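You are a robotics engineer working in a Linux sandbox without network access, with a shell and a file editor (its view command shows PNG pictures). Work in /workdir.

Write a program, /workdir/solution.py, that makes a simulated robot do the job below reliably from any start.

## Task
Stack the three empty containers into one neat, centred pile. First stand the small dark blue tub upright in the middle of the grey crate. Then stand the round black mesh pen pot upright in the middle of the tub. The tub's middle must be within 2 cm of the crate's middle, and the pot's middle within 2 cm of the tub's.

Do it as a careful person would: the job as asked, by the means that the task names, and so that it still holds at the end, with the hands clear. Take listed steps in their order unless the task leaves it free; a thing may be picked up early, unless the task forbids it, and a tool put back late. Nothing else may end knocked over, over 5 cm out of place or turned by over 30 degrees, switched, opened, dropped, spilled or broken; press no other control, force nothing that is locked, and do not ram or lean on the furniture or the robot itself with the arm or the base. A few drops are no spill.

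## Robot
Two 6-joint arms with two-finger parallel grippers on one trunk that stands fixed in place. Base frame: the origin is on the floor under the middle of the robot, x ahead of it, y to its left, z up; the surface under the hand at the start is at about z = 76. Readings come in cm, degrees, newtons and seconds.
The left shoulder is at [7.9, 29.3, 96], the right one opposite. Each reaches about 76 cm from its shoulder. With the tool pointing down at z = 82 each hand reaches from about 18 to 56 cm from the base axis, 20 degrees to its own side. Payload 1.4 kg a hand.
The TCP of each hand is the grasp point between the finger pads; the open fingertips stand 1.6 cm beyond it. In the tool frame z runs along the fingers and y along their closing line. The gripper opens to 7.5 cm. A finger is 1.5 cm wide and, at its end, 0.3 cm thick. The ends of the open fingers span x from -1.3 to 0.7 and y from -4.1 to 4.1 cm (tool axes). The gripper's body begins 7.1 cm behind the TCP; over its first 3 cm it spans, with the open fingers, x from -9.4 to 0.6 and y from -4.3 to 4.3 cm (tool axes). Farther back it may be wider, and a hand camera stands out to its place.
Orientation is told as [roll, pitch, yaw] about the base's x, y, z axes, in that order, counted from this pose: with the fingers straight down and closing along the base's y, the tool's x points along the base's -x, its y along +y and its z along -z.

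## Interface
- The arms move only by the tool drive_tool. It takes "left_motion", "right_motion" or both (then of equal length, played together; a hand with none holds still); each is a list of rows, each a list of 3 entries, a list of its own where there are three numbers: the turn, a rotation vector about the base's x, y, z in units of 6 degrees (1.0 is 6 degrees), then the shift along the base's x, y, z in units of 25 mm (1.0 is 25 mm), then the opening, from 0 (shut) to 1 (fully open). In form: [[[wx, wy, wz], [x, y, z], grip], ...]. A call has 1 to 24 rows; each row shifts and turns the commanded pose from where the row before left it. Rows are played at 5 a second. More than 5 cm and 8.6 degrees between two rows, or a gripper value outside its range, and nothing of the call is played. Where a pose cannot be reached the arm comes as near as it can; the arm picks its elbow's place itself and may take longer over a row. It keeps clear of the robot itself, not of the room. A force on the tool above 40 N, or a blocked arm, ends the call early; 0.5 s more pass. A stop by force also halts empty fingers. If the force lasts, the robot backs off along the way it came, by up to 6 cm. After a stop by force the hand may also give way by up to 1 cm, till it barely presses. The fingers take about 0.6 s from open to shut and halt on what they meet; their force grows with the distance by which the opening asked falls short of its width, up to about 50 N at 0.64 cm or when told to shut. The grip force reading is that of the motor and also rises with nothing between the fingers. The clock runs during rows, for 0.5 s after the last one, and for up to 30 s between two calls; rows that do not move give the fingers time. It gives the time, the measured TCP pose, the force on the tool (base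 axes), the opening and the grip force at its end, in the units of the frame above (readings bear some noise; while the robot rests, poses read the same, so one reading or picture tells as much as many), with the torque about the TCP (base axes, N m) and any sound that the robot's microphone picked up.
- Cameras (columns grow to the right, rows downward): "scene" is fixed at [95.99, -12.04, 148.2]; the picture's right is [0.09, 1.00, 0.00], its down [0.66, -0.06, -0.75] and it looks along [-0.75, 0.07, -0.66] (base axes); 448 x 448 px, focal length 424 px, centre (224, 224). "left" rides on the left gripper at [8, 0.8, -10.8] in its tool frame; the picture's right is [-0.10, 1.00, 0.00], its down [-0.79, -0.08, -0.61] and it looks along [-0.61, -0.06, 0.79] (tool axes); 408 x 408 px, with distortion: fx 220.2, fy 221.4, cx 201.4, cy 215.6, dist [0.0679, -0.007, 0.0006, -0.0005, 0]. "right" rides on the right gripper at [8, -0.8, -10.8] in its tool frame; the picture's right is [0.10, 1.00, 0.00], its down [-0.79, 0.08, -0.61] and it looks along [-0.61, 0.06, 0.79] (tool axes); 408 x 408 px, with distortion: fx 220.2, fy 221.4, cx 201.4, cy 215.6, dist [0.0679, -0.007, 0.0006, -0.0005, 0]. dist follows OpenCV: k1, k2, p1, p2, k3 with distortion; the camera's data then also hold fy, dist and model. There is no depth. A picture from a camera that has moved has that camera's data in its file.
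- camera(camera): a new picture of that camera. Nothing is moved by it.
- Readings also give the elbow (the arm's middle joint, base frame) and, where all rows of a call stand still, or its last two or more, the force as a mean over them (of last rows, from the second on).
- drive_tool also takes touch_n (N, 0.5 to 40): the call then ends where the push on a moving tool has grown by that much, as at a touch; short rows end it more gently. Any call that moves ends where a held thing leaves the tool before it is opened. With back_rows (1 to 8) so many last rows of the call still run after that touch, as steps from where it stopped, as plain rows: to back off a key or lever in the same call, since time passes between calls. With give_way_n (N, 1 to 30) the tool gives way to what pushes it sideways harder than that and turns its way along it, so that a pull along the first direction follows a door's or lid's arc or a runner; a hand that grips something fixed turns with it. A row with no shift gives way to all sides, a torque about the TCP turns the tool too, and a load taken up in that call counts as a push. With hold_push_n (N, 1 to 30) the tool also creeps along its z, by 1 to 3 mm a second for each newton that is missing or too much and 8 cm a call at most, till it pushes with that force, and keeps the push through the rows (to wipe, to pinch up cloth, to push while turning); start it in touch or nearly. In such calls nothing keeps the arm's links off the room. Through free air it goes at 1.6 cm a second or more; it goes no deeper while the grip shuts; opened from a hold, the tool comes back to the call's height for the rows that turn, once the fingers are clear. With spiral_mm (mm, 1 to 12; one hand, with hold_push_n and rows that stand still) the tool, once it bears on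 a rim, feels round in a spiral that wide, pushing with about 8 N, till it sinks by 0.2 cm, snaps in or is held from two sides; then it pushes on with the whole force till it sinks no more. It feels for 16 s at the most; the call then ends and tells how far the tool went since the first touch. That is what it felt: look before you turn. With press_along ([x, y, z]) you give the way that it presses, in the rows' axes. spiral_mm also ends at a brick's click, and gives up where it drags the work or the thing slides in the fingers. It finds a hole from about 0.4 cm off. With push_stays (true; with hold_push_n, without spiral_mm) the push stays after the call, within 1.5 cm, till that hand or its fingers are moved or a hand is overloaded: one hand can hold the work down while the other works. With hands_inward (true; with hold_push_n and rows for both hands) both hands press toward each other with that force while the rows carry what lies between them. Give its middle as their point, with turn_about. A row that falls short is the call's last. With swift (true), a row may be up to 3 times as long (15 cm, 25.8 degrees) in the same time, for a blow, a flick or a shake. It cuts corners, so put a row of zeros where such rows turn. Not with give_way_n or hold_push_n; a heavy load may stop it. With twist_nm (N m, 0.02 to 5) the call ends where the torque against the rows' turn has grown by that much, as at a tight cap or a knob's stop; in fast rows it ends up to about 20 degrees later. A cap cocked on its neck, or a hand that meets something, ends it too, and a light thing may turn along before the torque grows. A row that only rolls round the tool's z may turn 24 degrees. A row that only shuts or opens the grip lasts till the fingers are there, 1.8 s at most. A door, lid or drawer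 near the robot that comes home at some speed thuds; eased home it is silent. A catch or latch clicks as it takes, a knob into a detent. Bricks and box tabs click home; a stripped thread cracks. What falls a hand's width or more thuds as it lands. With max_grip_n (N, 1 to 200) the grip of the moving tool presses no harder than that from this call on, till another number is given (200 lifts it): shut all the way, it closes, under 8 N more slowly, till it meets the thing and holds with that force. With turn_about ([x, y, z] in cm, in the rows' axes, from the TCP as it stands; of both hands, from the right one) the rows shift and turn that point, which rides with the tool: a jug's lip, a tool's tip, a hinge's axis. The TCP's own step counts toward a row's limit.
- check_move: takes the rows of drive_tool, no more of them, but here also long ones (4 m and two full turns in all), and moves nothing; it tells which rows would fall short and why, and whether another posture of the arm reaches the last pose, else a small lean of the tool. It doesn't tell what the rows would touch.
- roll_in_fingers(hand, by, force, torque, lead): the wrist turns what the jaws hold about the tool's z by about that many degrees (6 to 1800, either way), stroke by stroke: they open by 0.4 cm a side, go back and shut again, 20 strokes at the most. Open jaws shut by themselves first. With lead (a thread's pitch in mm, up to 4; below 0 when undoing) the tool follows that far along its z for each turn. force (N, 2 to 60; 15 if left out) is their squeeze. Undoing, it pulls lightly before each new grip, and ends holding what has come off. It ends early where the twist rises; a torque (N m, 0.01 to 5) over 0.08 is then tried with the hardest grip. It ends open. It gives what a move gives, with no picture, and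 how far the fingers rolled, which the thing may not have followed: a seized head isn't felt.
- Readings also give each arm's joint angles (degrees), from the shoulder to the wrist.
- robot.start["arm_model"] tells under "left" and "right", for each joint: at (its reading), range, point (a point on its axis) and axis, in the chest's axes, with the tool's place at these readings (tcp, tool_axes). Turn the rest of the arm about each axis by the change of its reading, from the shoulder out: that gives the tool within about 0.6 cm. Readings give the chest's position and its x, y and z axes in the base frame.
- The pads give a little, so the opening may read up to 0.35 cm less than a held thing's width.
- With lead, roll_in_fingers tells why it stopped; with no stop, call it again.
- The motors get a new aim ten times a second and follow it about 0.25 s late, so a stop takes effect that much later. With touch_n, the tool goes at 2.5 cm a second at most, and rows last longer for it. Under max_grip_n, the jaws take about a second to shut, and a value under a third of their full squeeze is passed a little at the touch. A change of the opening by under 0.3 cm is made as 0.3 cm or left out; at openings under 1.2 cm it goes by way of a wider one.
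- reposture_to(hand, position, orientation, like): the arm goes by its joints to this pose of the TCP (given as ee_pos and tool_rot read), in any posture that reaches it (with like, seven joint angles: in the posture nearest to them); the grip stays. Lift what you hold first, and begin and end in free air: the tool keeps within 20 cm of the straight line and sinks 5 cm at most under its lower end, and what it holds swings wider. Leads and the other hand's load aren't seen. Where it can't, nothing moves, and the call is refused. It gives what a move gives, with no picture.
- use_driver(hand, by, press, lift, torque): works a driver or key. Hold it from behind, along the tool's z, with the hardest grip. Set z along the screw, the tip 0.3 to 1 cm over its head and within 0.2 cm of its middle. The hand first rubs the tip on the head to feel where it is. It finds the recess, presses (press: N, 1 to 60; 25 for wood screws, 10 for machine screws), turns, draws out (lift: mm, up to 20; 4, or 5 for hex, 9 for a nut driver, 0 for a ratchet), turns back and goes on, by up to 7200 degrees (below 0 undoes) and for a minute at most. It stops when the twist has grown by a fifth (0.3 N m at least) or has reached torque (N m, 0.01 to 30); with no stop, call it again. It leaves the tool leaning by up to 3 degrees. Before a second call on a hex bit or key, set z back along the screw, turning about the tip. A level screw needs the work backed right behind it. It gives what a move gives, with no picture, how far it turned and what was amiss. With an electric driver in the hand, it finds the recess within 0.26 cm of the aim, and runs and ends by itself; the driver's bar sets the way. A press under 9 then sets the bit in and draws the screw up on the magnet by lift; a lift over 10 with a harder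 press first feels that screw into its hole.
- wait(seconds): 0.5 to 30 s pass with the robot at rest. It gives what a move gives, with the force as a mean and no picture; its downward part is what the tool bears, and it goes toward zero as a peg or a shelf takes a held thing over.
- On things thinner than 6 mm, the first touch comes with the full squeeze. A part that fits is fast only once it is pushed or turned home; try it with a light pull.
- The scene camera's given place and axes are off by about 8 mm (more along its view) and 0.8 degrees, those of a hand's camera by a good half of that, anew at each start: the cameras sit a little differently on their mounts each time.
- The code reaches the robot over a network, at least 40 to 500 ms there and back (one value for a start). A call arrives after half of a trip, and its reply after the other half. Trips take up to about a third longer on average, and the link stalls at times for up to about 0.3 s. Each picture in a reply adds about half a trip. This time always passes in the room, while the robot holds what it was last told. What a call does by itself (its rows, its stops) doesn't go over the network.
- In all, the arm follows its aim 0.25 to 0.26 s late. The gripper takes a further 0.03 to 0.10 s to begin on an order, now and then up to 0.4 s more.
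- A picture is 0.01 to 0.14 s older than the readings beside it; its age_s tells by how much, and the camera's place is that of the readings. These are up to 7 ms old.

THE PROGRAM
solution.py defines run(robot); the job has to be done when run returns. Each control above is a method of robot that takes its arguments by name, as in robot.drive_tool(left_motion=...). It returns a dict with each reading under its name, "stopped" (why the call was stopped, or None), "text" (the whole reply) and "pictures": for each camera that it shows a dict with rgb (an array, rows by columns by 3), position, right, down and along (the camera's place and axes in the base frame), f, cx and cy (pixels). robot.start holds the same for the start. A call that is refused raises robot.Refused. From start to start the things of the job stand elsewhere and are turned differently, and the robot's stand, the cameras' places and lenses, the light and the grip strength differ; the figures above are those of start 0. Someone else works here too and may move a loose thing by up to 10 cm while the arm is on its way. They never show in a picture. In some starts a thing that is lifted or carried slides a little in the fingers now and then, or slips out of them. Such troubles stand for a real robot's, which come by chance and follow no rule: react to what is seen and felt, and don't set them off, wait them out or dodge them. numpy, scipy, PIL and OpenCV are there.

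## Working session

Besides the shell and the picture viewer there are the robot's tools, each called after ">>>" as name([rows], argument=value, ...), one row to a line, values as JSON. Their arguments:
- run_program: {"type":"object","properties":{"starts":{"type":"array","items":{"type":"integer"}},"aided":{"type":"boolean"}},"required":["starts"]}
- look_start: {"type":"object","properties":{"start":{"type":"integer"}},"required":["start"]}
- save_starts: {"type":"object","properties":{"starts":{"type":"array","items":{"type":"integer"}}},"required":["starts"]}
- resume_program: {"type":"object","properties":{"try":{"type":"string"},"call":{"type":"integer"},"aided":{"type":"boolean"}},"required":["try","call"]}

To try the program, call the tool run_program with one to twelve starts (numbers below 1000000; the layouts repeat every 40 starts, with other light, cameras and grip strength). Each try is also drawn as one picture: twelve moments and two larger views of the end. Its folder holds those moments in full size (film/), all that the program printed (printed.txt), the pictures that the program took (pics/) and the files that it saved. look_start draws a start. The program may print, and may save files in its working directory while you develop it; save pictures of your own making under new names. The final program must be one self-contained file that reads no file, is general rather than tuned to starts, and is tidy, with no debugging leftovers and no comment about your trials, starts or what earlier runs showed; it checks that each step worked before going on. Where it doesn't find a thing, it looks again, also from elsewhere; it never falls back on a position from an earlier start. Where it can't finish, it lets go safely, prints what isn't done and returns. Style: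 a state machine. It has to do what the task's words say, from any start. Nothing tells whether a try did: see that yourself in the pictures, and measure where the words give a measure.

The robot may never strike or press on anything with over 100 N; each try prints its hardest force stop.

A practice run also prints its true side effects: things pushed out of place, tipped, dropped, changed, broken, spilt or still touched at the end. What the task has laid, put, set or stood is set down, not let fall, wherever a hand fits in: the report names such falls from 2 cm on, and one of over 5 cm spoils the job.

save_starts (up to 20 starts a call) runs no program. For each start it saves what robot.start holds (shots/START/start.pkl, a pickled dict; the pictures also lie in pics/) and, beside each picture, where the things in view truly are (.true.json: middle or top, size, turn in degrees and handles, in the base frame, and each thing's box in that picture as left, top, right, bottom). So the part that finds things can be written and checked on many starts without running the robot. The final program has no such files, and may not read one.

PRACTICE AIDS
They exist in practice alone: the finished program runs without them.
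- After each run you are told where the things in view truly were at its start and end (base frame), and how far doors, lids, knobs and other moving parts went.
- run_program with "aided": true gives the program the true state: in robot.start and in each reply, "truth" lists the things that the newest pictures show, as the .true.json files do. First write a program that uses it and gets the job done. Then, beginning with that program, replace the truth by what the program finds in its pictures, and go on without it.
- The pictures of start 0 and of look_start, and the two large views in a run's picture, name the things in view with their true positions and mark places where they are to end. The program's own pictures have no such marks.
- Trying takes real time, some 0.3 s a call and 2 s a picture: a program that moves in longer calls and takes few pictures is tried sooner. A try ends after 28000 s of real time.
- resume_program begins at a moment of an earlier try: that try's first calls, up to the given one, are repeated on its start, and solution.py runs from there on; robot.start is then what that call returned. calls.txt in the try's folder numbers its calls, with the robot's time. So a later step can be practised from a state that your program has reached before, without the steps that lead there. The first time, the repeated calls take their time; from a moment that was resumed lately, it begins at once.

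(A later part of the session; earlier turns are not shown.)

>>> run_program(starts=[1115,1116,1117,1118,1119,1120,1121,1122,1123,1124,1125,1126])

```text
start 1115: the program ran to its end; ended at 217 s after 81 calls; force stops 0; side effects: none; picture: runs/045_start1115/film.png
truly, at the start (base frame, cm): small plastic tub middle [39.0, 24.0, 80.5], turned 0.0 degrees; crate top [42.0, -7.0, 77.2], turned -90.0 degrees; pen pot middle [33.0, -37.0, 80.9], turned -90.0 degrees; small plastic tub top [39.0, 24.0, 76.3], turned 0.0 degrees; hand-out crate middle [42.0, -7.0, 84.5], turned -90.0 degrees; wet wipe pack middle [28.4, 73.8, 78.5], turned -40.0 degrees; packing card middle [45.0, -46.0, 76.0], turned -86.0 degrees; travel wipe sachet middle [30.3, 78.8, 81.5], turned -78.0 degrees; wet wipe pack middle [45.2, 75.9, 83.6], turned -7.0 degrees; wet wipe pack middle [36.4, 80.9, 78.5], turned -37.0 degrees; filled-in packing slip middle [62.5, -47.0, 76.2], its own corners [[59.5, -40.3, 76.0], [57.9, -52.8, 76.0], [65.5, -53.8, 76.0], [67.0, -41.2, 76.0]], 100% lying open; wet wipe pack middle [55.8, 71.2, 78.5], turned -4.0 degrees
truly, at the end (base frame, cm): small plastic tub middle [41.8, -7.2, 81.7], turned 0.0 degrees; crate top [42.0, -7.0, 77.2], turned -90.0 degrees; pen pot middle [41.8, -7.1, 82.4], turned -88.0 degrees; packing card middle [45.0, -46.0, 76.0], turned -86.0 degrees; hand-out crate middle [42.0, -7.0, 84.5], turned -90.0 degrees; rubber stamp middle [39.0, -65.0, 79.9], turned -80.0 degrees
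Done: the tub is 0.1 cm off the crate's middle, the pot 0.2 cm off the tub's.

start 1116: the program ran to its end; ended at 277 s after 104 calls; force stops 0; side effects: none; picture: runs/045_start1116/film.png
truly, at the start (base frame, cm): small plastic tub middle [44.0, 29.0, 80.5], turned 0.0 degrees; crate top [47.0, -2.0, 77.2], turned -90.0 degrees; pen pot middle [38.0, -32.0, 80.9], turned -90.0 degrees; small plastic tub top [44.0, 29.0, 76.3], turned 0.0 degrees; hand-out crate middle [47.0, -2.0, 84.5], turned -90.0 degrees; wet wipe pack middle [33.4, 78.8, 78.5], turned -40.0 degrees; travel wipe sachet middle [35.3, 83.8, 81.5], turned -78.0 degrees; wet wipe pack middle [50.2, 80.9, 83.6], turned -7.0 degrees; wet wipe pack middle [41.4, 85.9, 78.5], turned -37.0 degrees; packing card middle [50.0, -41.0, 76.0], turned -86.0 degrees; wet wipe pack middle [60.8, 76.2, 78.5], turned -4.0 degrees; wet wipe pack middle [59.2, 86.5, 87.6], turned -88.0 degrees
truly, at the end (base frame, cm): small plastic tub middle [47.1, -1.9, 81.7], turned -90.0 degrees; crate top [47.0, -2.0, 77.2], turned -90.0 degrees; pen pot middle [47.1, -1.8, 82.4], turned -90.0 degrees; small plastic tub top [47.1, -1.9, 77.5], turned -90.0 degrees; packing card middle [50.0, -41.0, 76.0], turned -86.0 degrees; rubber stamp middle [44.0, -60.0, 79.9], turned -80.0 degrees; hand-out crate middle [47.0, -2.0, 84.5], turned -90.0 degrees
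truly, parts that move: kitchen scale tare button slides from 0 (shut) to 2 (open) mm: -0 at the start, -0 to -0 on the way, -0 at the end
Done: the tub is 0.1 cm off the crate's middle, the pot 0.2 cm off the tub's.

start 1117: the program ran to its end; ended at 248 s after 100 calls; force stops 0; side effects: none; picture: runs/045_start1117/film.png
truly, at the start (base frame, cm): small plastic tub middle [39.0, 39.0, 80.5], turned 0.0 degrees; crate top [42.0, 8.0, 77.2], turned -90.0 degrees; pen pot middle [33.0, -22.0, 80.9], turned -90.0 degrees; small plastic tub top [39.0, 39.0, 76.3], turned 0.0 degrees; packing card middle [45.0, -31.0, 76.0], turned -86.0 degrees; rubber stamp middle [39.0, -50.0, 79.9], turned -80.0 degrees; filled-in packing slip middle [62.5, -32.0, 76.2], its own corners [[59.5, -25.2, 76.0], [58.0, -37.8, 76.0], [65.5, -38.8, 76.0], [67.0, -26.2, 76.0]], 100% lying open; ink pad middle [57.0, -49.0, 76.8], turned -95.0 degrees; wet wipe pack middle [28.4, 88.8, 78.5], turned -40.0 degrees; wet wipe pack middle [45.2, 90.9, 83.6], turned -7.0 degrees; hand-out crate middle [42.0, 8.0, 84.5], turned -90.0 degrees; wet wipe pack middle [36.4, 95.9, 78.5], turned -37.0 degrees; sponge middle [77.0, -33.0, 77.6]
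truly, at the end (base frame, cm): small plastic tub middle [42.3, 8.1, 81.7], turned -90.0 degrees; crate top [42.0, 8.0, 77.2], turned -90.0 degrees; pen pot middle [41.9, 8.0, 82.4], turned -88.0 degrees; small plastic tub top [42.3, 8.1, 77.5], turned -90.0 degrees; packing card middle [45.0, -31.0, 76.0], turned -86.0 degrees; rubber stamp middle [39.0, -50.0, 79.9], turned -80.0 degrees; hand-out crate middle [42.0, 8.0, 84.5], turned -90.0 degrees; ink pad middle [57.0, -49.0, 76.8], turned -95.0 degrees
truly, parts that move: kitchen scale tare button slides from 0 (shut) to 2 (open) mm: -0 at the start, -0 to -0 on the way, -0 at the end
Done: the tub is 0.4 cm off the crate's middle, the pot 0.3 cm off the tub's.

start 1118: the program ran to its end; ended at 207 s after 80 calls; force stops 0; side effects: none; picture: runs/045_start1118/film.png
truly, at the start (base frame, cm): small plastic tub middle [44.0, 39.0, 80.5], turned 0.0 degrees; crate top [47.0, 8.0, 77.2], turned -90.0 degrees; pen pot middle [38.0, -22.0, 80.9], turned -90.0 degrees; small plastic tub top [44.0, 39.0, 76.3], turned 0.0 degrees; hand-out crate middle [47.0, 8.0, 84.5], turned -90.0 degrees; packing card middle [50.0, -31.0, 76.0], turned -86.0 degrees
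truly, at the end (base frame, cm): small plastic tub middle [47.1, 7.9, 81.7], turned -90.0 degrees; pen pot middle [47.7, 8.3, 82.4], turned -79.0 degrees; rubber stamp middle [44.0, -50.0, 79.9], turned -80.0 degrees; packing card middle [50.0, -31.0, 76.0], turned -86.0 degrees; hand-out crate middle [47.0, 8.0, 84.5], turned -90.0 degrees
Done: the tub is 0.3 cm off the crate's middle, the pot 0.7 cm off the tub's.

start 1119: the program ran to its end; ended at 227 s after 85 calls; force stops 0; side effects: none; picture: runs/045_start1119/film.png
truly, at the start (base frame, cm): small plastic tub middle [44.0, 34.0, 80.5], turned 0.0 degrees; crate top [47.0, 3.0, 77.2], turned -90.0 degrees; pen pot middle [38.0, -27.0, 80.9], turned -90.0 degrees; small plastic tub top [44.0, 34.0, 76.3], turned 0.0 degrees; hand-out crate middle [47.0, 3.0, 84.5], turned -90.0 degrees
truly, at the end (base frame, cm): small plastic tub middle [47.7, 3.3, 81.7], turned 0.0 degrees; pen pot middle [47.7, 3.3, 82.4], turned -82.0 degrees; packing card middle [50.0, -36.0, 76.0], turned -86.0 degrees; rubber stamp middle [44.0, -55.0, 79.9], turned -80.0 degrees; hand-out crate middle [47.0, 3.0, 84.5], turned -90.0 degrees
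truly, parts that move: kitchen scale tare button slides from 0 (shut) to 2 (open) mm: -0 at the start, -0 to -0 on the way, -0 at the end
Done: the tub is 0.7 cm off the crate's middle, the pot 0.3 cm off the tub's.

start 1120: the program ran to its end; ended at 201 s after 82 calls; force stops 0; side effects: none; picture: runs/045_start1120/film.png
truly, at the start (base frame, cm): small plastic tub middle [39.0, 24.0, 80.5], turned 0.0 degrees; crate top [42.0, -7.0, 77.2], turned -90.0 degrees; pen pot middle [33.0, -37.0, 80.9], turned -90.0 degrees; small plastic tub top [39.0, 24.0, 76.3], turned 0.0 degrees; hand-out crate middle [42.0, -7.0, 84.5], turned -90.0 degrees
truly, at the end (base frame, cm): small plastic tub middle [41.5, -6.9, 81.7], turned -1.0 degrees; pen pot middle [41.8, -6.7, 82.4], turned -93.0 degrees; packing card middle [45.0, -46.0, 76.0], turned -86.0 degrees; hand-out crate middle [42.0, -7.0, 84.5], turned -90.0 degrees; rubber stamp middle [39.0, -65.0, 79.9], turned -80.0 degrees
Done: the tub is 0.6 cm off the crate's middle, the pot 0.2 cm off the tub's.

start 1121: the program ran to its end; ended at 202 s after 87 calls; force stops 0; side effects: none; picture: runs/045_start1121/film.png
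truly, at the start (base frame, cm): small plastic tub middle [39.0, 29.0, 80.5], turned 0.0 degrees; crate top [42.0, -2.0, 77.2], turned -90.0 degrees; pen pot middle [33.0, -32.0, 80.9], turned -90.0 degrees; small plastic tub top [39.0, 29.0, 76.3], turned 0.0 degrees; hand-out crate middle [42.0, -2.0, 84.5], turned -90.0 degrees; packing card middle [45.0, -41.0, 76.0], turned -86.0 degrees
truly, at the end (base frame, cm): small plastic tub middle [42.2, -2.4, 81.7], turned -90.0 degrees; crate top [42.0, -2.0, 77.2], turned -90.0 degrees; pen pot middle [42.8, -1.8, 82.4], turned -101.0 degrees; small plastic tub top [42.2, -2.4, 77.5], turned -90.0 degrees; packing card middle [45.0, -41.0, 76.0], turned -86.0 degrees; rubber stamp middle [39.0, -60.0, 79.9], turned -80.0 degrees; hand-out crate middle [42.0, -2.0, 84.5], turned -90.0 degrees
truly, parts that move: kitchen scale tare button slides from 0 (shut) to 2 (open) mm: -0 at the start, -0 to -0 on the way, -0 at the end
Done: the tub is 0.5 cm off the crate's middle, the pot 0.8 cm off the tub's.

start 1122: the program ran to its end; ended at 229 s after 108 calls; force stops 0; side effects: none; picture: runs/045_start1122/film.png
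truly, at the start (base frame, cm): small plastic tub middle [49.0, 29.0, 80.5], turned 0.0 degrees; pen pot middle [43.0, -32.0, 80.9], turned -90.0 degrees; small plastic tub top [49.0, 29.0, 76.3], turned 0.0 degrees; hand-out crate middle [52.0, -2.0, 84.5], turned -90.0 degrees; wet wipe pack middle [38.4, 78.8, 78.5], turned -40.0 degrees; travel wipe sachet middle [40.3, 83.8, 81.5], turned -78.0 degrees
truly, at the end (base frame, cm): small plastic tub middle [51.5, -1.9, 81.7], turned -90.0 degrees; pen pot middle [52.1, -1.5, 82.4], turned -95.0 degrees; packing card middle [55.0, -41.0, 76.0], turned -86.0 degrees
truly, parts that move: kitchen scale tare button slides from 0 (shut) to 2 (open) mm: -0 at the start, -0 to -0 on the way, -0 at the end
Done: the tub is 0.6 cm off the crate's middle, the pot 0.6 cm off the tub's.

start 1123: the program ran to its end; ended at 249 s after 109 calls; force stops 0; side effects: none; picture: runs/045_start1123/film.png
truly, at the start (base frame, cm): small plastic tub middle [44.0, 24.0, 80.5], turned 0.0 degrees; pen pot middle [38.0, -37.0, 80.9], turned -90.0 degrees; small plastic tub top [44.0, 24.0, 76.3], turned 0.0 degrees; hand-out crate middle [47.0, -7.0, 84.5], turned -90.0 degrees; wet wipe pack middle [33.4, 73.8, 78.5], turned -40.0 degrees; packing card middle [50.0, -46.0, 76.0], turned -86.0 degrees; travel wipe sachet middle [35.3, 78.8, 81.5], turned -78.0 degrees; wet wipe pack middle [50.2, 75.9, 83.6], turned -7.0 degrees; wet wipe pack middle [41.4, 80.9, 78.5], turned -37.0 degrees
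truly, at the end (base frame, cm): small plastic tub middle [47.1, -6.9, 81.7], turned -91.0 degrees; pen pot middle [47.2, -6.8, 82.4], turned -94.0 degrees; hand-out crate middle [47.0, -7.0, 84.5], turned -90.0 degrees; packing card middle [50.0, -46.0, 76.0], turned -86.0 degrees
truly, parts that move: kitchen scale tare button slides from 0 (shut) to 2 (open) mm: -0 at the start, -0 to -0 on the way, -0 at the end
Done: the tub is 0.2 cm off the crate's middle, the pot 0.1 cm off the tub's.

start 1124: the program ran to its end; ended at 201 s after 75 calls; force stops 0; side effects: none; picture: runs/045_start1124/film.png
truly, at the start (base frame, cm): small plastic tub middle [44.0, 34.0, 80.5], turned 0.0 degrees; crate top [47.0, 3.0, 77.2], turned -90.0 degrees; pen pot middle [38.0, -27.0, 80.9], turned -90.0 degrees; small plastic tub top [44.0, 34.0, 76.3], turned 0.0 degrees; hand-out crate middle [47.0, 3.0, 84.5], turned -90.0 degrees; packing card middle [50.0, -36.0, 76.0], turned -86.0 degrees
truly, at the end (base frame, cm): small plastic tub middle [47.8, 3.0, 81.7], turned 1.0 degrees; pen pot middle [48.0, 3.2, 82.4], turned -86.0 degrees; packing card middle [50.0, -36.0, 76.0], turned -86.0 degrees; rubber stamp middle [44.0, -55.0, 79.9], turned -80.0 degrees; hand-out crate middle [47.0, 3.0, 84.5], turned -90.0 degrees
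truly, parts that move: kitchen scale tare button slides from 0 (shut) to 2 (open) mm: -0 at the start, -0 to -0 on the way, -0 at the end
Done: the tub is 0.8 cm off the crate's middle, the pot 0.3 cm off the tub's.

start 1125: the program ran to its end; ended at 288 s after 112 calls; force stops 0; side effects: none; picture: runs/045_start1125/film.png
truly, at the start (base frame, cm): small plastic tub middle [49.0, 24.0, 80.5], turned 0.0 degrees; crate top [52.0, -7.0, 77.2], turned -90.0 degrees; pen pot middle [43.0, -37.0, 80.9], turned -90.0 degrees; small plastic tub top [49.0, 24.0, 76.3], turned 0.0 degrees; wet wipe pack middle [38.4, 73.8, 78.5], turned -40.0 degrees; travel wipe sachet middle [40.3, 78.8, 81.5], turned -78.0 degrees; hand-out crate middle [52.0, -7.0, 84.5], turned -90.0 degrees; wet wipe pack middle [55.2, 75.9, 83.6], turned -7.0 degrees; wet wipe pack middle [46.4, 80.9, 78.5], turned -37.0 degrees; wet wipe pack middle [65.8, 71.2, 78.5], turned -4.0 degrees; wet wipe pack middle [64.2, 81.5, 87.6], turned -88.0 degrees; wet wipe pack middle [54.7, 89.8, 83.4], turned -165.0 degrees; wet wipe pack middle [51.4, 90.6, 78.5], turned -33.0 degrees
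truly, at the end (base frame, cm): small plastic tub middle [51.9, -7.1, 81.7], turned -91.0 degrees; pen pot middle [52.6, -6.4, 82.4], turned -79.0 degrees; hand-out crate middle [52.0, -7.0, 84.5], turned -90.0 degrees; packing card middle [55.0, -46.0, 76.0], turned -86.0 degrees
truly, parts that move: kitchen scale tare button slides from 0 (shut) to 2 (open) mm: -0 at the start, -0 to -0 on the way, -0 at the end
Done: the tub is 0.1 cm off the crate's middle, the pot 1.1 cm off the tub's.

start 1126: the program ran to its end; ended at 243 s after 107 calls; force stops 0; side effects: none; picture: runs/045_start1126/film.png
truly, at the start (base frame, cm): small plastic tub middle [44.0, 29.0, 80.5], turned 0.0 degrees; crate top [47.0, -2.0, 77.2], turned -90.0 degrees; pen pot middle [38.0, -32.0, 80.9], turned -90.0 degrees; small plastic tub top [44.0, 29.0, 76.3], turned 0.0 degrees; hand-out crate middle [47.0, -2.0, 84.5], turned -90.0 degrees; wet wipe pack middle [33.4, 78.8, 78.5], turned -40.0 degrees; travel wipe sachet middle [35.3, 83.8, 81.5], turned -78.0 degrees; wet wipe pack middle [50.2, 80.9, 83.6], turned -7.0 degrees; wet wipe pack middle [41.4, 85.9, 78.5], turned -37.0 degrees; wet wipe pack middle [60.8, 76.2, 78.5], turned -4.0 degrees; packing card middle [50.0, -41.0, 76.0], turned -86.0 degrees; wet wipe pack middle [59.2, 86.5, 87.6], turned -88.0 degrees; wet wipe pack middle [49.7, 94.8, 83.4], turned -165.0 degrees
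truly, at the end (base frame, cm): small plastic tub middle [46.9, -1.9, 81.7], turned -91.0 degrees; pen pot middle [47.2, -1.7, 82.4], turned -78.0 degrees; packing card middle [50.0, -41.0, 76.0], turned -86.0 degrees; rubber stamp middle [44.0, -60.0, 79.9], turned -80.0 degrees; hand-out crate middle [47.0, -2.0, 84.5], turned -90.0 degrees
truly, parts that move: kitchen scale tare button slides from 0 (shut) to 2 (open) mm: -0 at the start, -0 to -0 on the way, -0 at the end
Done: the tub is 0.2 cm off the crate's middle, the pot 0.4 cm off the tub's.
```

```bash
cd /workdir && cp solution.py solution_v10_12of12.py; rm -rf src_v10; cp -r src src_v10
```

```text
(no output)
```

View /workdir/runs/045_start1116/film.png

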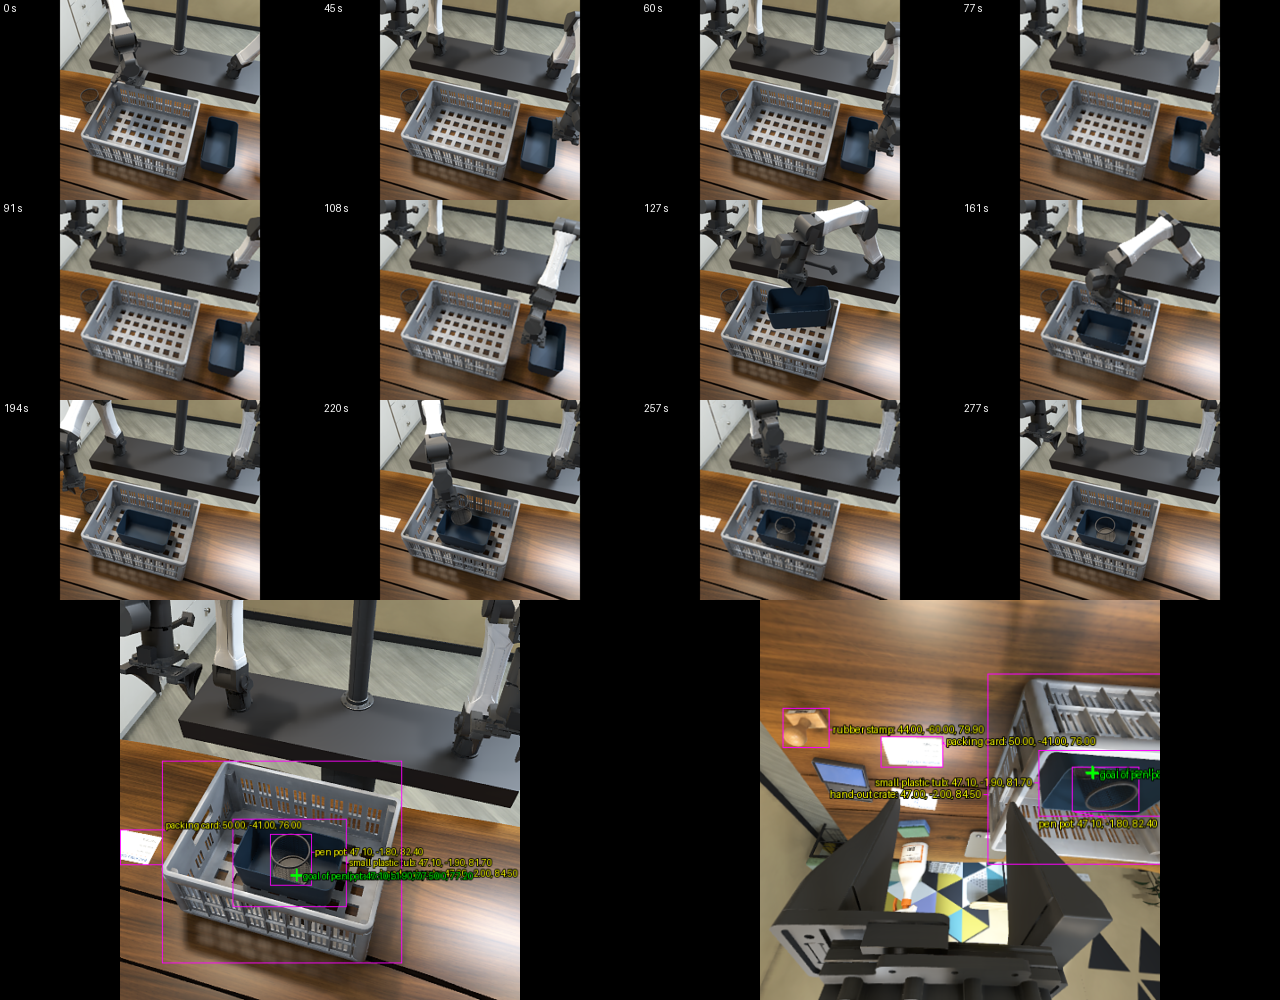

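>>> run_program(starts=[1127,1128,1129,1130,1131,1132,1133,1134,1135,1136,1137,1138])

```text
start 1127: the program ran to its end; ended at 199 s after 80 calls; force stops 0; side effects: none; picture: runs/046_start1127/film.png
truly, at the start (base frame, cm): small plastic tub middle [39.0, 24.0, 80.5], turned 0.0 degrees; crate top [42.0, -7.0, 77.2], turned -90.0 degrees; pen pot middle [33.0, -37.0, 80.9], turned -90.0 degrees; small plastic tub top [39.0, 24.0, 76.3], turned 0.0 degrees; hand-out crate middle [42.0, -7.0, 84.5], turned -90.0 degrees; wet wipe pack middle [28.4, 73.8, 78.5], turned -40.0 degrees; wet wipe pack middle [45.2, 75.9, 83.6], turned -7.0 degrees; travel wipe sachet middle [30.3, 78.8, 81.5], turned -78.0 degrees; wet wipe pack middle [36.4, 80.9, 78.5], turned -37.0 degrees; wet wipe pack middle [55.8, 71.2, 78.5], turned -4.0 degrees; wet wipe pack middle [54.2, 81.5, 87.6], turned -88.0 degrees; packing card middle [45.0, -46.0, 76.0], turned -86.0 degrees
truly, at the end (base frame, cm): small plastic tub middle [41.8, -7.0, 81.7], turned 0.0 degrees; crate top [42.0, -7.0, 77.2], turned -90.0 degrees; pen pot middle [42.2, -7.0, 82.4], turned -88.0 degrees; packing card middle [45.0, -46.0, 76.0], turned -86.0 degrees; hand-out crate middle [42.0, -7.0, 84.5], turned -90.0 degrees; rubber stamp middle [39.0, -65.0, 79.9], turned -80.0 degrees
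truly, parts that move: kitchen scale tare button slides from 0 (shut) to 2 (open) mm: -0 at the start, -0 to -0 on the way, -0 at the end
Done: the tub is 0.0 cm off the crate's middle, the pot 0.3 cm off the tub's.

start 1128: the program ran to its end; ended at 209 s after 87 calls; force stops 0; side effects: none; picture: runs/046_start1128/film.png
truly, at the start (base frame, cm): small plastic tub middle [49.0, 24.0, 80.5], turned 0.0 degrees; crate top [52.0, -7.0, 77.2], turned -90.0 degrees; pen pot middle [43.0, -37.0, 80.9], turned -90.0 degrees; small plastic tub top [49.0, 24.0, 76.3], turned 0.0 degrees; hand-out crate middle [52.0, -7.0, 84.5], turned -90.0 degrees; wet wipe pack middle [38.4, 73.8, 78.5], turned -40.0 degrees; travel wipe sachet middle [40.3, 78.8, 81.5], turned -78.0 degrees; wet wipe pack middle [55.2, 75.9, 83.6], turned -7.0 degrees; wet wipe pack middle [46.4, 80.9, 78.5], turned -37.0 degrees; packing card middle [55.0, -46.0, 76.0], turned -86.0 degrees; wet wipe pack middle [65.8, 71.2, 78.5], turned -4.0 degrees; wet wipe pack middle [64.2, 81.5, 87.6], turned -88.0 degrees; wet wipe pack middle [54.7, 89.8, 83.4], turned -165.0 degrees; wet wipe pack middle [51.4, 90.6, 78.5], turned -33.0 degrees
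truly, at the end (base frame, cm): small plastic tub middle [51.9, -7.0, 81.7], turned -90.0 degrees; pen pot middle [52.3, -6.8, 82.4], turned -105.0 degrees; hand-out crate middle [52.0, -7.0, 84.5], turned -90.0 degrees; packing card middle [55.0, -46.0, 76.0], turned -86.0 degrees
truly, parts that move: kitchen scale tare button slides from 0 (shut) to 2 (open) mm: -0 at the start, -0 to -0 on the way, -0 at the end
Done: the tub is 0.1 cm off the crate's middle, the pot 0.6 cm off the tub's.

start 1129: the program ran to its end; ended at 230 s after 97 calls; force stops 0; side effects: none; picture: runs/046_start1129/film.png
truly, at the start (base frame, cm): small plastic tub middle [49.0, 39.0, 80.5], turned 0.0 degrees; crate top [52.0, 8.0, 77.2], turned -90.0 degrees; pen pot middle [43.0, -22.0, 80.9], turned -90.0 degrees; small plastic tub top [49.0, 39.0, 76.3], turned 0.0 degrees; hand-out crate middle [52.0, 8.0, 84.5], turned -90.0 degrees; wet wipe pack middle [38.4, 88.8, 78.5], turned -40.0 degrees; travel wipe sachet middle [40.3, 93.8, 81.5], turned -78.0 degrees; packing card middle [55.0, -31.0, 76.0], turned -86.0 degrees; wet wipe pack middle [46.4, 95.9, 78.5], turned -37.0 degrees
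truly, at the end (base frame, cm): small plastic tub middle [52.6, 7.5, 81.7], turned -91.0 degrees; pen pot middle [52.5, 7.6, 82.4], turned -107.0 degrees; small plastic tub top [52.6, 7.5, 77.5], turned -91.0 degrees; rubber stamp middle [49.0, -50.0, 79.9], turned -80.0 degrees; packing card middle [55.0, -31.0, 76.0], turned -86.0 degrees; hand-out crate middle [52.0, 8.0, 84.5], turned -90.0 degrees
truly, parts that move: kitchen scale tare button slides from 0 (shut) to 2 (open) mm: -0 at the start, -0 to -0 on the way, -0 at the end
Done: the tub is 0.8 cm off the crate's middle, the pot 0.9 cm off the tub's.

start 1130: the program ran to its end; ended at 213 s after 93 calls; force stops 0; side effects: none; picture: runs/046_start1130/film.png
truly, at the start (base frame, cm): small plastic tub middle [39.0, 24.0, 80.5], turned 0.0 degrees; crate top [42.0, -7.0, 77.2], turned -90.0 degrees; pen pot middle [33.0, -37.0, 80.9], turned -90.0 degrees; small plastic tub top [39.0, 24.0, 76.3], turned 0.0 degrees; hand-out crate middle [42.0, -7.0, 84.5], turned -90.0 degrees; wet wipe pack middle [28.4, 73.8, 78.5], turned -40.0 degrees; wet wipe pack middle [45.2, 75.9, 83.6], turned -7.0 degrees; wet wipe pack middle [36.4, 80.9, 78.5], turned -37.0 degrees; wet wipe pack middle [55.8, 71.2, 78.5], turned -4.0 degrees; wet wipe pack middle [54.2, 81.5, 87.6], turned -88.0 degrees; packing card middle [45.0, -46.0, 76.0], turned -86.0 degrees
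truly, at the end (base frame, cm): small plastic tub middle [42.4, -7.2, 81.7], turned -90.0 degrees; pen pot middle [42.5, -7.2, 82.4], turned -91.0 degrees; small plastic tub top [42.4, -7.2, 77.5], turned -90.0 degrees; packing card middle [45.0, -46.0, 76.0], turned -86.0 degrees; hand-out crate middle [42.0, -7.0, 84.5], turned -90.0 degrees; rubber stamp middle [39.0, -65.0, 79.9], turned -80.0 degrees
truly, parts that move: kitchen scale tare button slides from 0 (shut) to 2 (open) mm: -0 at the start, -0 to -0 on the way, -0 at the end
Done: the tub is 0.5 cm off the crate's middle, the pot 0.2 cm off the tub's.

start 1131: the program ran to its end; ended at 218 s after 79 calls; force stops 0; side effects: none; picture: runs/046_start1131/film.png
truly, at the start (base frame, cm): small plastic tub middle [44.0, 39.0, 80.5], turned 0.0 degrees; crate top [47.0, 8.0, 77.2], turned -90.0 degrees; pen pot middle [38.0, -22.0, 80.9], turned -90.0 degrees; small plastic tub top [44.0, 39.0, 76.3], turned 0.0 degrees; hand-out crate middle [47.0, 8.0, 84.5], turned -90.0 degrees; wet wipe pack middle [33.4, 88.8, 78.5], turned -40.0 degrees; travel wipe sachet middle [35.3, 93.8, 81.5], turned -78.0 degrees; packing card middle [50.0, -31.0, 76.0], turned -86.0 degrees; wet wipe pack middle [50.2, 90.9, 83.6], turned -7.0 degrees; wet wipe pack middle [41.4, 95.9, 78.5], turned -37.0 degrees
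truly, at the end (base frame, cm): small plastic tub middle [46.9, 7.8, 81.7], turned -90.0 degrees; pen pot middle [46.9, 7.8, 82.4], turned -76.0 degrees; rubber stamp middle [44.0, -50.0, 79.9], turned -80.0 degrees; packing card middle [50.0, -31.0, 76.0], turned -86.0 degrees; hand-out crate middle [47.0, 8.0, 84.5], turned -90.0 degrees
truly, parts that move: kitchen scale tare button slides from 0 (shut) to 2 (open) mm: -0 at the start, -0 to -0 on the way, -0 at the end
Done: the tub is 0.3 cm off the crate's middle, the pot 0.1 cm off the tub's.

start 1132: the program ran to its end; ended at 243 s after 114 calls; force stops 0; side effects: none; picture: runs/046_start1132/film.png
truly, at the start (base frame, cm): small plastic tub middle [44.0, 24.0, 80.5], turned 0.0 degrees; crate top [47.0, -7.0, 77.2], turned -90.0 degrees; pen pot middle [38.0, -37.0, 80.9], turned -90.0 degrees; small plastic tub top [44.0, 24.0, 76.3], turned 0.0 degrees; hand-out crate middle [47.0, -7.0, 84.5], turned -90.0 degrees; wet wipe pack middle [33.4, 73.8, 78.5], turned -40.0 degrees; travel wipe sachet middle [35.3, 78.8, 81.5], turned -78.0 degrees; wet wipe pack middle [50.2, 75.9, 83.6], turned -7.0 degrees; wet wipe pack middle [41.4, 80.9, 78.5], turned -37.0 degrees; packing card middle [50.0, -46.0, 76.0], turned -86.0 degrees
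truly, at the end (base frame, cm): small plastic tub middle [47.1, -7.1, 81.7], turned -91.0 degrees; pen pot middle [47.3, -6.7, 82.4], turned -93.0 degrees; packing card middle [50.0, -46.0, 76.0], turned -86.0 degrees; hand-out crate middle [47.0, -7.0, 84.5], turned -90.0 degrees
truly, parts that move: kitchen scale tare button slides from 0 (shut) to 2 (open) mm: -0 at the start, -0 to -0 on the way, -0 at the end
Done: the tub is 0.2 cm off the crate's middle, the pot 0.3 cm off the tub's.

start 1133: the program ran to its end; ended at 199 s after 85 calls; force stops 0; side effects: none; picture: runs/046_start1133/film.png
truly, at the start (base frame, cm): small plastic tub middle [39.0, 29.0, 80.5], turned 0.0 degrees; crate top [42.0, -2.0, 77.2], turned -90.0 degrees; pen pot middle [33.0, -32.0, 80.9], turned -90.0 degrees; small plastic tub top [39.0, 29.0, 76.3], turned 0.0 degrees; hand-out crate middle [42.0, -2.0, 84.5], turned -90.0 degrees
truly, at the end (base frame, cm): small plastic tub middle [41.7, -2.3, 81.7], turned -89.0 degrees; crate top [42.0, -2.0, 77.2], turned -90.0 degrees; pen pot middle [42.1, -1.9, 82.4], turned -89.0 degrees; small plastic tub top [41.7, -2.3, 77.5], turned -89.0 degrees; packing card middle [45.0, -41.0, 76.0], turned -86.0 degrees; hand-out crate middle [42.0, -2.0, 84.5], turned -90.0 degrees; rubber stamp middle [39.0, -60.0, 79.9], turned -80.0 degrees
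truly, parts that move: kitchen scale tare button slides from 0 (shut) to 2 (open) mm: -0 at the start, -0 to -0 on the way, -0 at the end
Done: the tub is 0.3 cm off the crate's middle, the pot 0.2 cm off the tub's.

start 1134: the program ran to its end; ended at 245 s after 113 calls; force stops 0; side effects: none; picture: runs/046_start1134/film.png
truly, at the start (base frame, cm): small plastic tub middle [54.0, 24.0, 80.5], turned 0.0 degrees; crate top [57.0, -7.0, 77.2], turned -90.0 degrees; pen pot middle [48.0, -37.0, 80.9], turned -90.0 degrees; small plastic tub top [54.0, 24.0, 76.3], turned 0.0 degrees; hand-out crate middle [57.0, -7.0, 84.5], turned -90.0 degrees; wet wipe pack middle [43.4, 73.8, 78.5], turned -40.0 degrees; travel wipe sachet middle [45.3, 78.8, 81.5], turned -78.0 degrees
truly, at the end (base frame, cm): small plastic tub middle [57.1, -7.0, 81.7], turned -90.0 degrees; pen pot middle [57.3, -6.9, 82.4], turned -100.0 degrees
truly, parts that move: kitchen scale tare button slides from 0 (shut) to 2 (open) mm: -0 at the start, -0 to -0 on the way, -0 at the end
Done: the tub is 0.3 cm off the crate's middle, the pot 0.4 cm off the tub's.

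start 1135: the program ran to its end; ended at 302 s after 135 calls; force stops 0; side effects: none; picture: runs/046_start1135/film.png
truly, at the start (base frame, cm): small plastic tub middle [44.0, 24.0, 80.5], turned 0.0 degrees; crate top [47.0, -7.0, 77.2], turned -90.0 degrees; pen pot middle [38.0, -37.0, 80.9], turned -90.0 degrees; small plastic tub top [44.0, 24.0, 76.3], turned 0.0 degrees; hand-out crate middle [47.0, -7.0, 84.5], turned -90.0 degrees; wet wipe pack middle [33.4, 73.8, 78.5], turned -40.0 degrees; travel wipe sachet middle [35.3, 78.8, 81.5], turned -78.0 degrees; wet wipe pack middle [50.2, 75.9, 83.6], turned -7.0 degrees; wet wipe pack middle [41.4, 80.9, 78.5], turned -37.0 degrees; packing card middle [50.0, -46.0, 76.0], turned -86.0 degrees; wet wipe pack middle [60.8, 71.2, 78.5], turned -4.0 degrees; wet wipe pack middle [59.2, 81.5, 87.6], turned -88.0 degrees; wet wipe pack middle [49.7, 89.8, 83.4], turned -165.0 degrees
truly, at the end (base frame, cm): small plastic tub middle [47.4, -6.8, 81.7], turned -91.0 degrees; pen pot middle [47.6, -6.7, 82.4], turned -61.0 degrees; hand-out crate middle [47.0, -7.0, 84.5], turned -90.0 degrees; packing card middle [50.0, -46.0, 76.0], turned -86.0 degrees
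truly, parts that move: kitchen scale tare button slides from 0 (shut) to 2 (open) mm: -0 at the start, -0 to -0 on the way, -0 at the end
carry: the left arm stopped in row 8 (left hand): the held thing left the tool; the commanded pose is now the measured one
Done: the tub is 0.5 cm off the crate's middle, the pot 0.3 cm off the tub's.

start 1136: the program ran to its end; ended at 189 s after 77 calls; force stops 0; side effects: none; picture: runs/046_start1136/film.png
truly, at the start (base frame, cm): small plastic tub middle [39.0, 29.0, 80.5], turned 0.0 degrees; crate top [42.0, -2.0, 77.2], turned -90.0 degrees; pen pot middle [33.0, -32.0, 80.9], turned -90.0 degrees; small plastic tub top [39.0, 29.0, 76.3], turned 0.0 degrees; hand-out crate middle [42.0, -2.0, 84.5], turned -90.0 degrees; packing card middle [45.0, -41.0, 76.0], turned -86.0 degrees
truly, at the end (base frame, cm): small plastic tub middle [41.6, -2.0, 81.7], turned -90.0 degrees; crate top [42.0, -2.0, 77.2], turned -90.0 degrees; pen pot middle [41.7, -2.1, 82.4], turned -90.0 degrees; small plastic tub top [41.6, -2.0, 77.5], turned -90.0 degrees; packing card middle [45.0, -41.0, 76.0], turned -86.0 degrees; hand-out crate middle [42.0, -2.0, 84.5], turned -90.0 degrees; rubber stamp middle [39.0, -60.0, 79.9], turned -80.0 degrees
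truly, parts that move: kitchen scale tare button slides from 0 (shut) to 2 (open) mm: -0 at the start, -0 to -0 on the way, -0 at the end
Done: the tub is 0.4 cm off the crate's middle, the pot 0.2 cm off the tub's.

start 1137: the program ran to its end; ended at 230 s after 92 calls; force stops 0; side effects: none; picture: runs/046_start1137/film.png
truly, at the start (base frame, cm): small plastic tub middle [44.0, 34.0, 80.5], turned 0.0 degrees; pen pot middle [38.0, -27.0, 80.9], turned -90.0 degrees; hand-out crate middle [47.0, 3.0, 84.5], turned -90.0 degrees; wet wipe pack middle [33.4, 83.8, 78.5], turned -40.0 degrees; travel wipe sachet middle [35.3, 88.8, 81.5], turned -78.0 degrees; wet wipe pack middle [50.2, 85.9, 83.6], turned -7.0 degrees; wet wipe pack middle [41.4, 90.9, 78.5], turned -37.0 degrees; packing card middle [50.0, -36.0, 76.0], turned -86.0 degrees; wet wipe pack middle [60.8, 81.2, 78.5], turned -4.0 degrees
truly, at the end (base frame, cm): small plastic tub middle [47.0, 2.8, 81.7], turned -91.0 degrees; pen pot middle [46.9, 2.6, 82.4], turned -79.0 degrees; packing card middle [50.0, -36.0, 76.0], turned -86.0 degrees; rubber stamp middle [44.0, -55.0, 79.9], turned -80.0 degrees; hand-out crate middle [47.0, 3.0, 84.5], turned -90.0 degrees
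truly, parts that move: kitchen scale tare button slides from 0 (shut) to 2 (open) mm: -0 at the start, -0 to -0 on the way, -0 at the end
Done: the tub is 0.3 cm off the crate's middle, the pot 0.2 cm off the tub's.

start 1138: the program ran to its end; ended at 240 s after 91 calls; force stops 0; side effects: none; picture: runs/046_start1138/film.png
truly, at the start (base frame, cm): small plastic tub middle [39.0, 29.0, 80.5], turned 0.0 degrees; crate top [42.0, -2.0, 77.2], turned -90.0 degrees; pen pot middle [33.0, -32.0, 80.9], turned -90.0 degrees; small plastic tub top [39.0, 29.0, 76.3], turned 0.0 degrees; hand-out crate middle [42.0, -2.0, 84.5], turned -90.0 degrees; wet wipe pack middle [28.4, 78.8, 78.5], turned -40.0 degrees; travel wipe sachet middle [30.3, 83.8, 81.5], turned -78.0 degrees; packing card middle [45.0, -41.0, 76.0], turned -86.0 degrees; wet wipe pack middle [45.2, 80.9, 83.6], turned -7.0 degrees; wet wipe pack middle [36.4, 85.9, 78.5], turned -37.0 degrees
truly, at the end (base frame, cm): small plastic tub middle [42.1, -2.6, 81.7], turned -90.0 degrees; crate top [42.0, -2.0, 77.2], turned -90.0 degrees; pen pot middle [42.9, -1.9, 82.4], turned -81.0 degrees; small plastic tub top [42.1, -2.6, 77.5], turned -90.0 degrees; packing card middle [45.0, -41.0, 76.0], turned -86.0 degrees; hand-out crate middle [42.0, -2.0, 84.5], turned -90.0 degrees; rubber stamp middle [39.0, -60.0, 79.9], turned -80.0 degrees
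truly, parts that move: kitchen scale tare button slides from 0 (shut) to 2 (open) mm: -0 at the start, -0 to -0 on the way, -0 at the end
Done: the tub is 0.5 cm off the crate's middle, the pot 0.8 cm off the tub's.
```

View /workdir/runs/046_start1135/film.png

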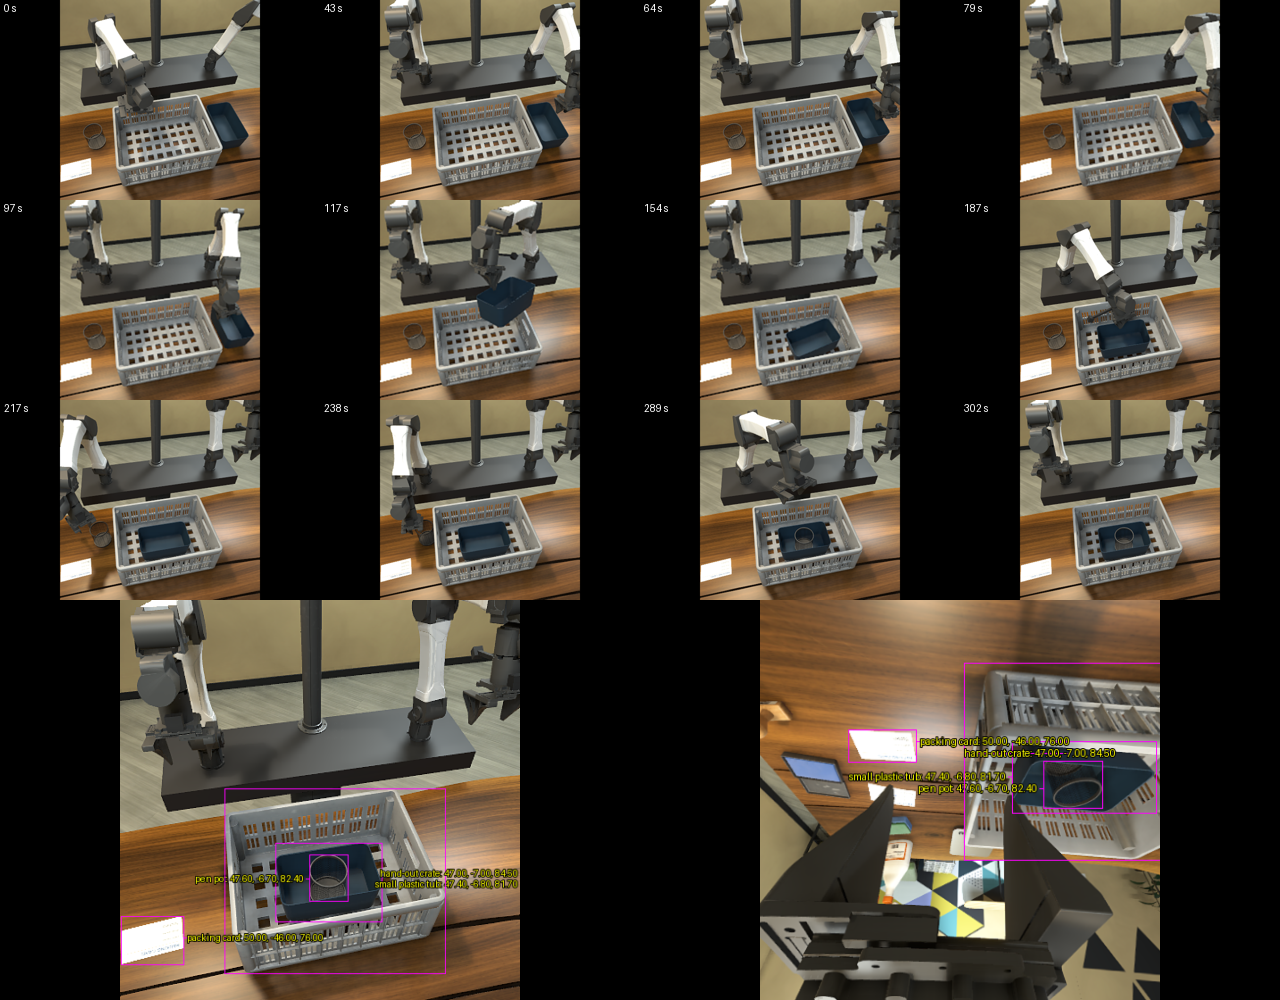

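```bash
cd /workdir && cmp solution.py solution_v10_12of12.py && echo same; grep -L "Done" runs/04[56]_*/printed.txt; grep -v '^Done' runs/04[56]_*/printed.txt; grep -n '#' solution.py | grep -v -- '-----' | cut -c1-170; pgrep -fa "dev/"
```

```text
same
runs/046_start1135/printed.txt:carry: the left arm stopped in row 8 (left hand): the held thing left the tool; the commanded pose is now the measured one
105:# How an edge looks: weights of the steps, from outside to inside, in brightness, in brightness
106:# either way, in colour away from the table's orange, and in colour toward blue.
123:    least_support = 0.47  # the share of its edges that a picture must confirm
217:    least_support_in_crate = 0.41  # its edges show less against the other containers than against the table
224:        # The wire bands at its rim and foot: middle line, half section, and which of their two outlines show.
249:ELBOW_SLACK = 0.8  # reach that is left unused: an arm that is nearly straight reads its friction as a great force
308:        self.mount = None  # the camera's pose in the tool frame
309:        self.travel = np.inf  # how far it has moved since its camera last told where it is
310:        self.failed_picks = []  # tool poses at which it set out to take something and did not get it
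446:STRADDLE = 3.6  # opening with which the fingers go down on both sides of a wall
447:LET_GO = 2.2  # opening with which they leave it
448:SADDLE = 6.9  # opening with which they rest on the sides of the lying pot
449:SLIDE_ROOM = 3.0  # extra room under a carried thing, should it slide in the fingers
865:            bends = directions - directions.mean(-1, keepdims=True)  # a band seen edge-on is no better than any line
876:# Ways in which a held thing may have moved in the fingers: slide (cm down), sag and swing (in their usual sizes).
880:# Offsets of a hand from its reading that are tried after a long move.
892:        self.places = {}  # the poses in which the containers were last seen standing
893:        self.missing = set(STACK)  # those that are yet to be found, or found again
894:        self.held = None  # the arm, the container and its pose in the tool frame
896:        self.pictures, self.fit = [], None  # those of the last look
998:            spots += [(x, y, z + TUB.height - 2) for x, y, z in spots if z > TABLE_Z]  # wedged on the tub's rim
1075:NEAT = 1.2  # a container farther off its base's middle is set again
1076:GOOD_ENOUGH = 1.6  # the same once it has been set again twice, or is the base for the next
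1079:MOST_RETRIES = 3  # with a load; then it is put back where it came from
1088:        self.transfer = None  # the move in hand
1089:        self.dragging = None  # the drag in hand
1090:        self.origin = None  # where the held thing was picked up
1091:        self.homes = {}  # where each container last stood on the table
1107:    # ---- helpers
1220:    # ---- states
1396:        arm.travel += 2 * LONG_MOVE  # where the hand is may be what was wrong
445 bash /dev/fd/3
14456 bash /dev/fd/3
14457 bash /dev/fd/3
```

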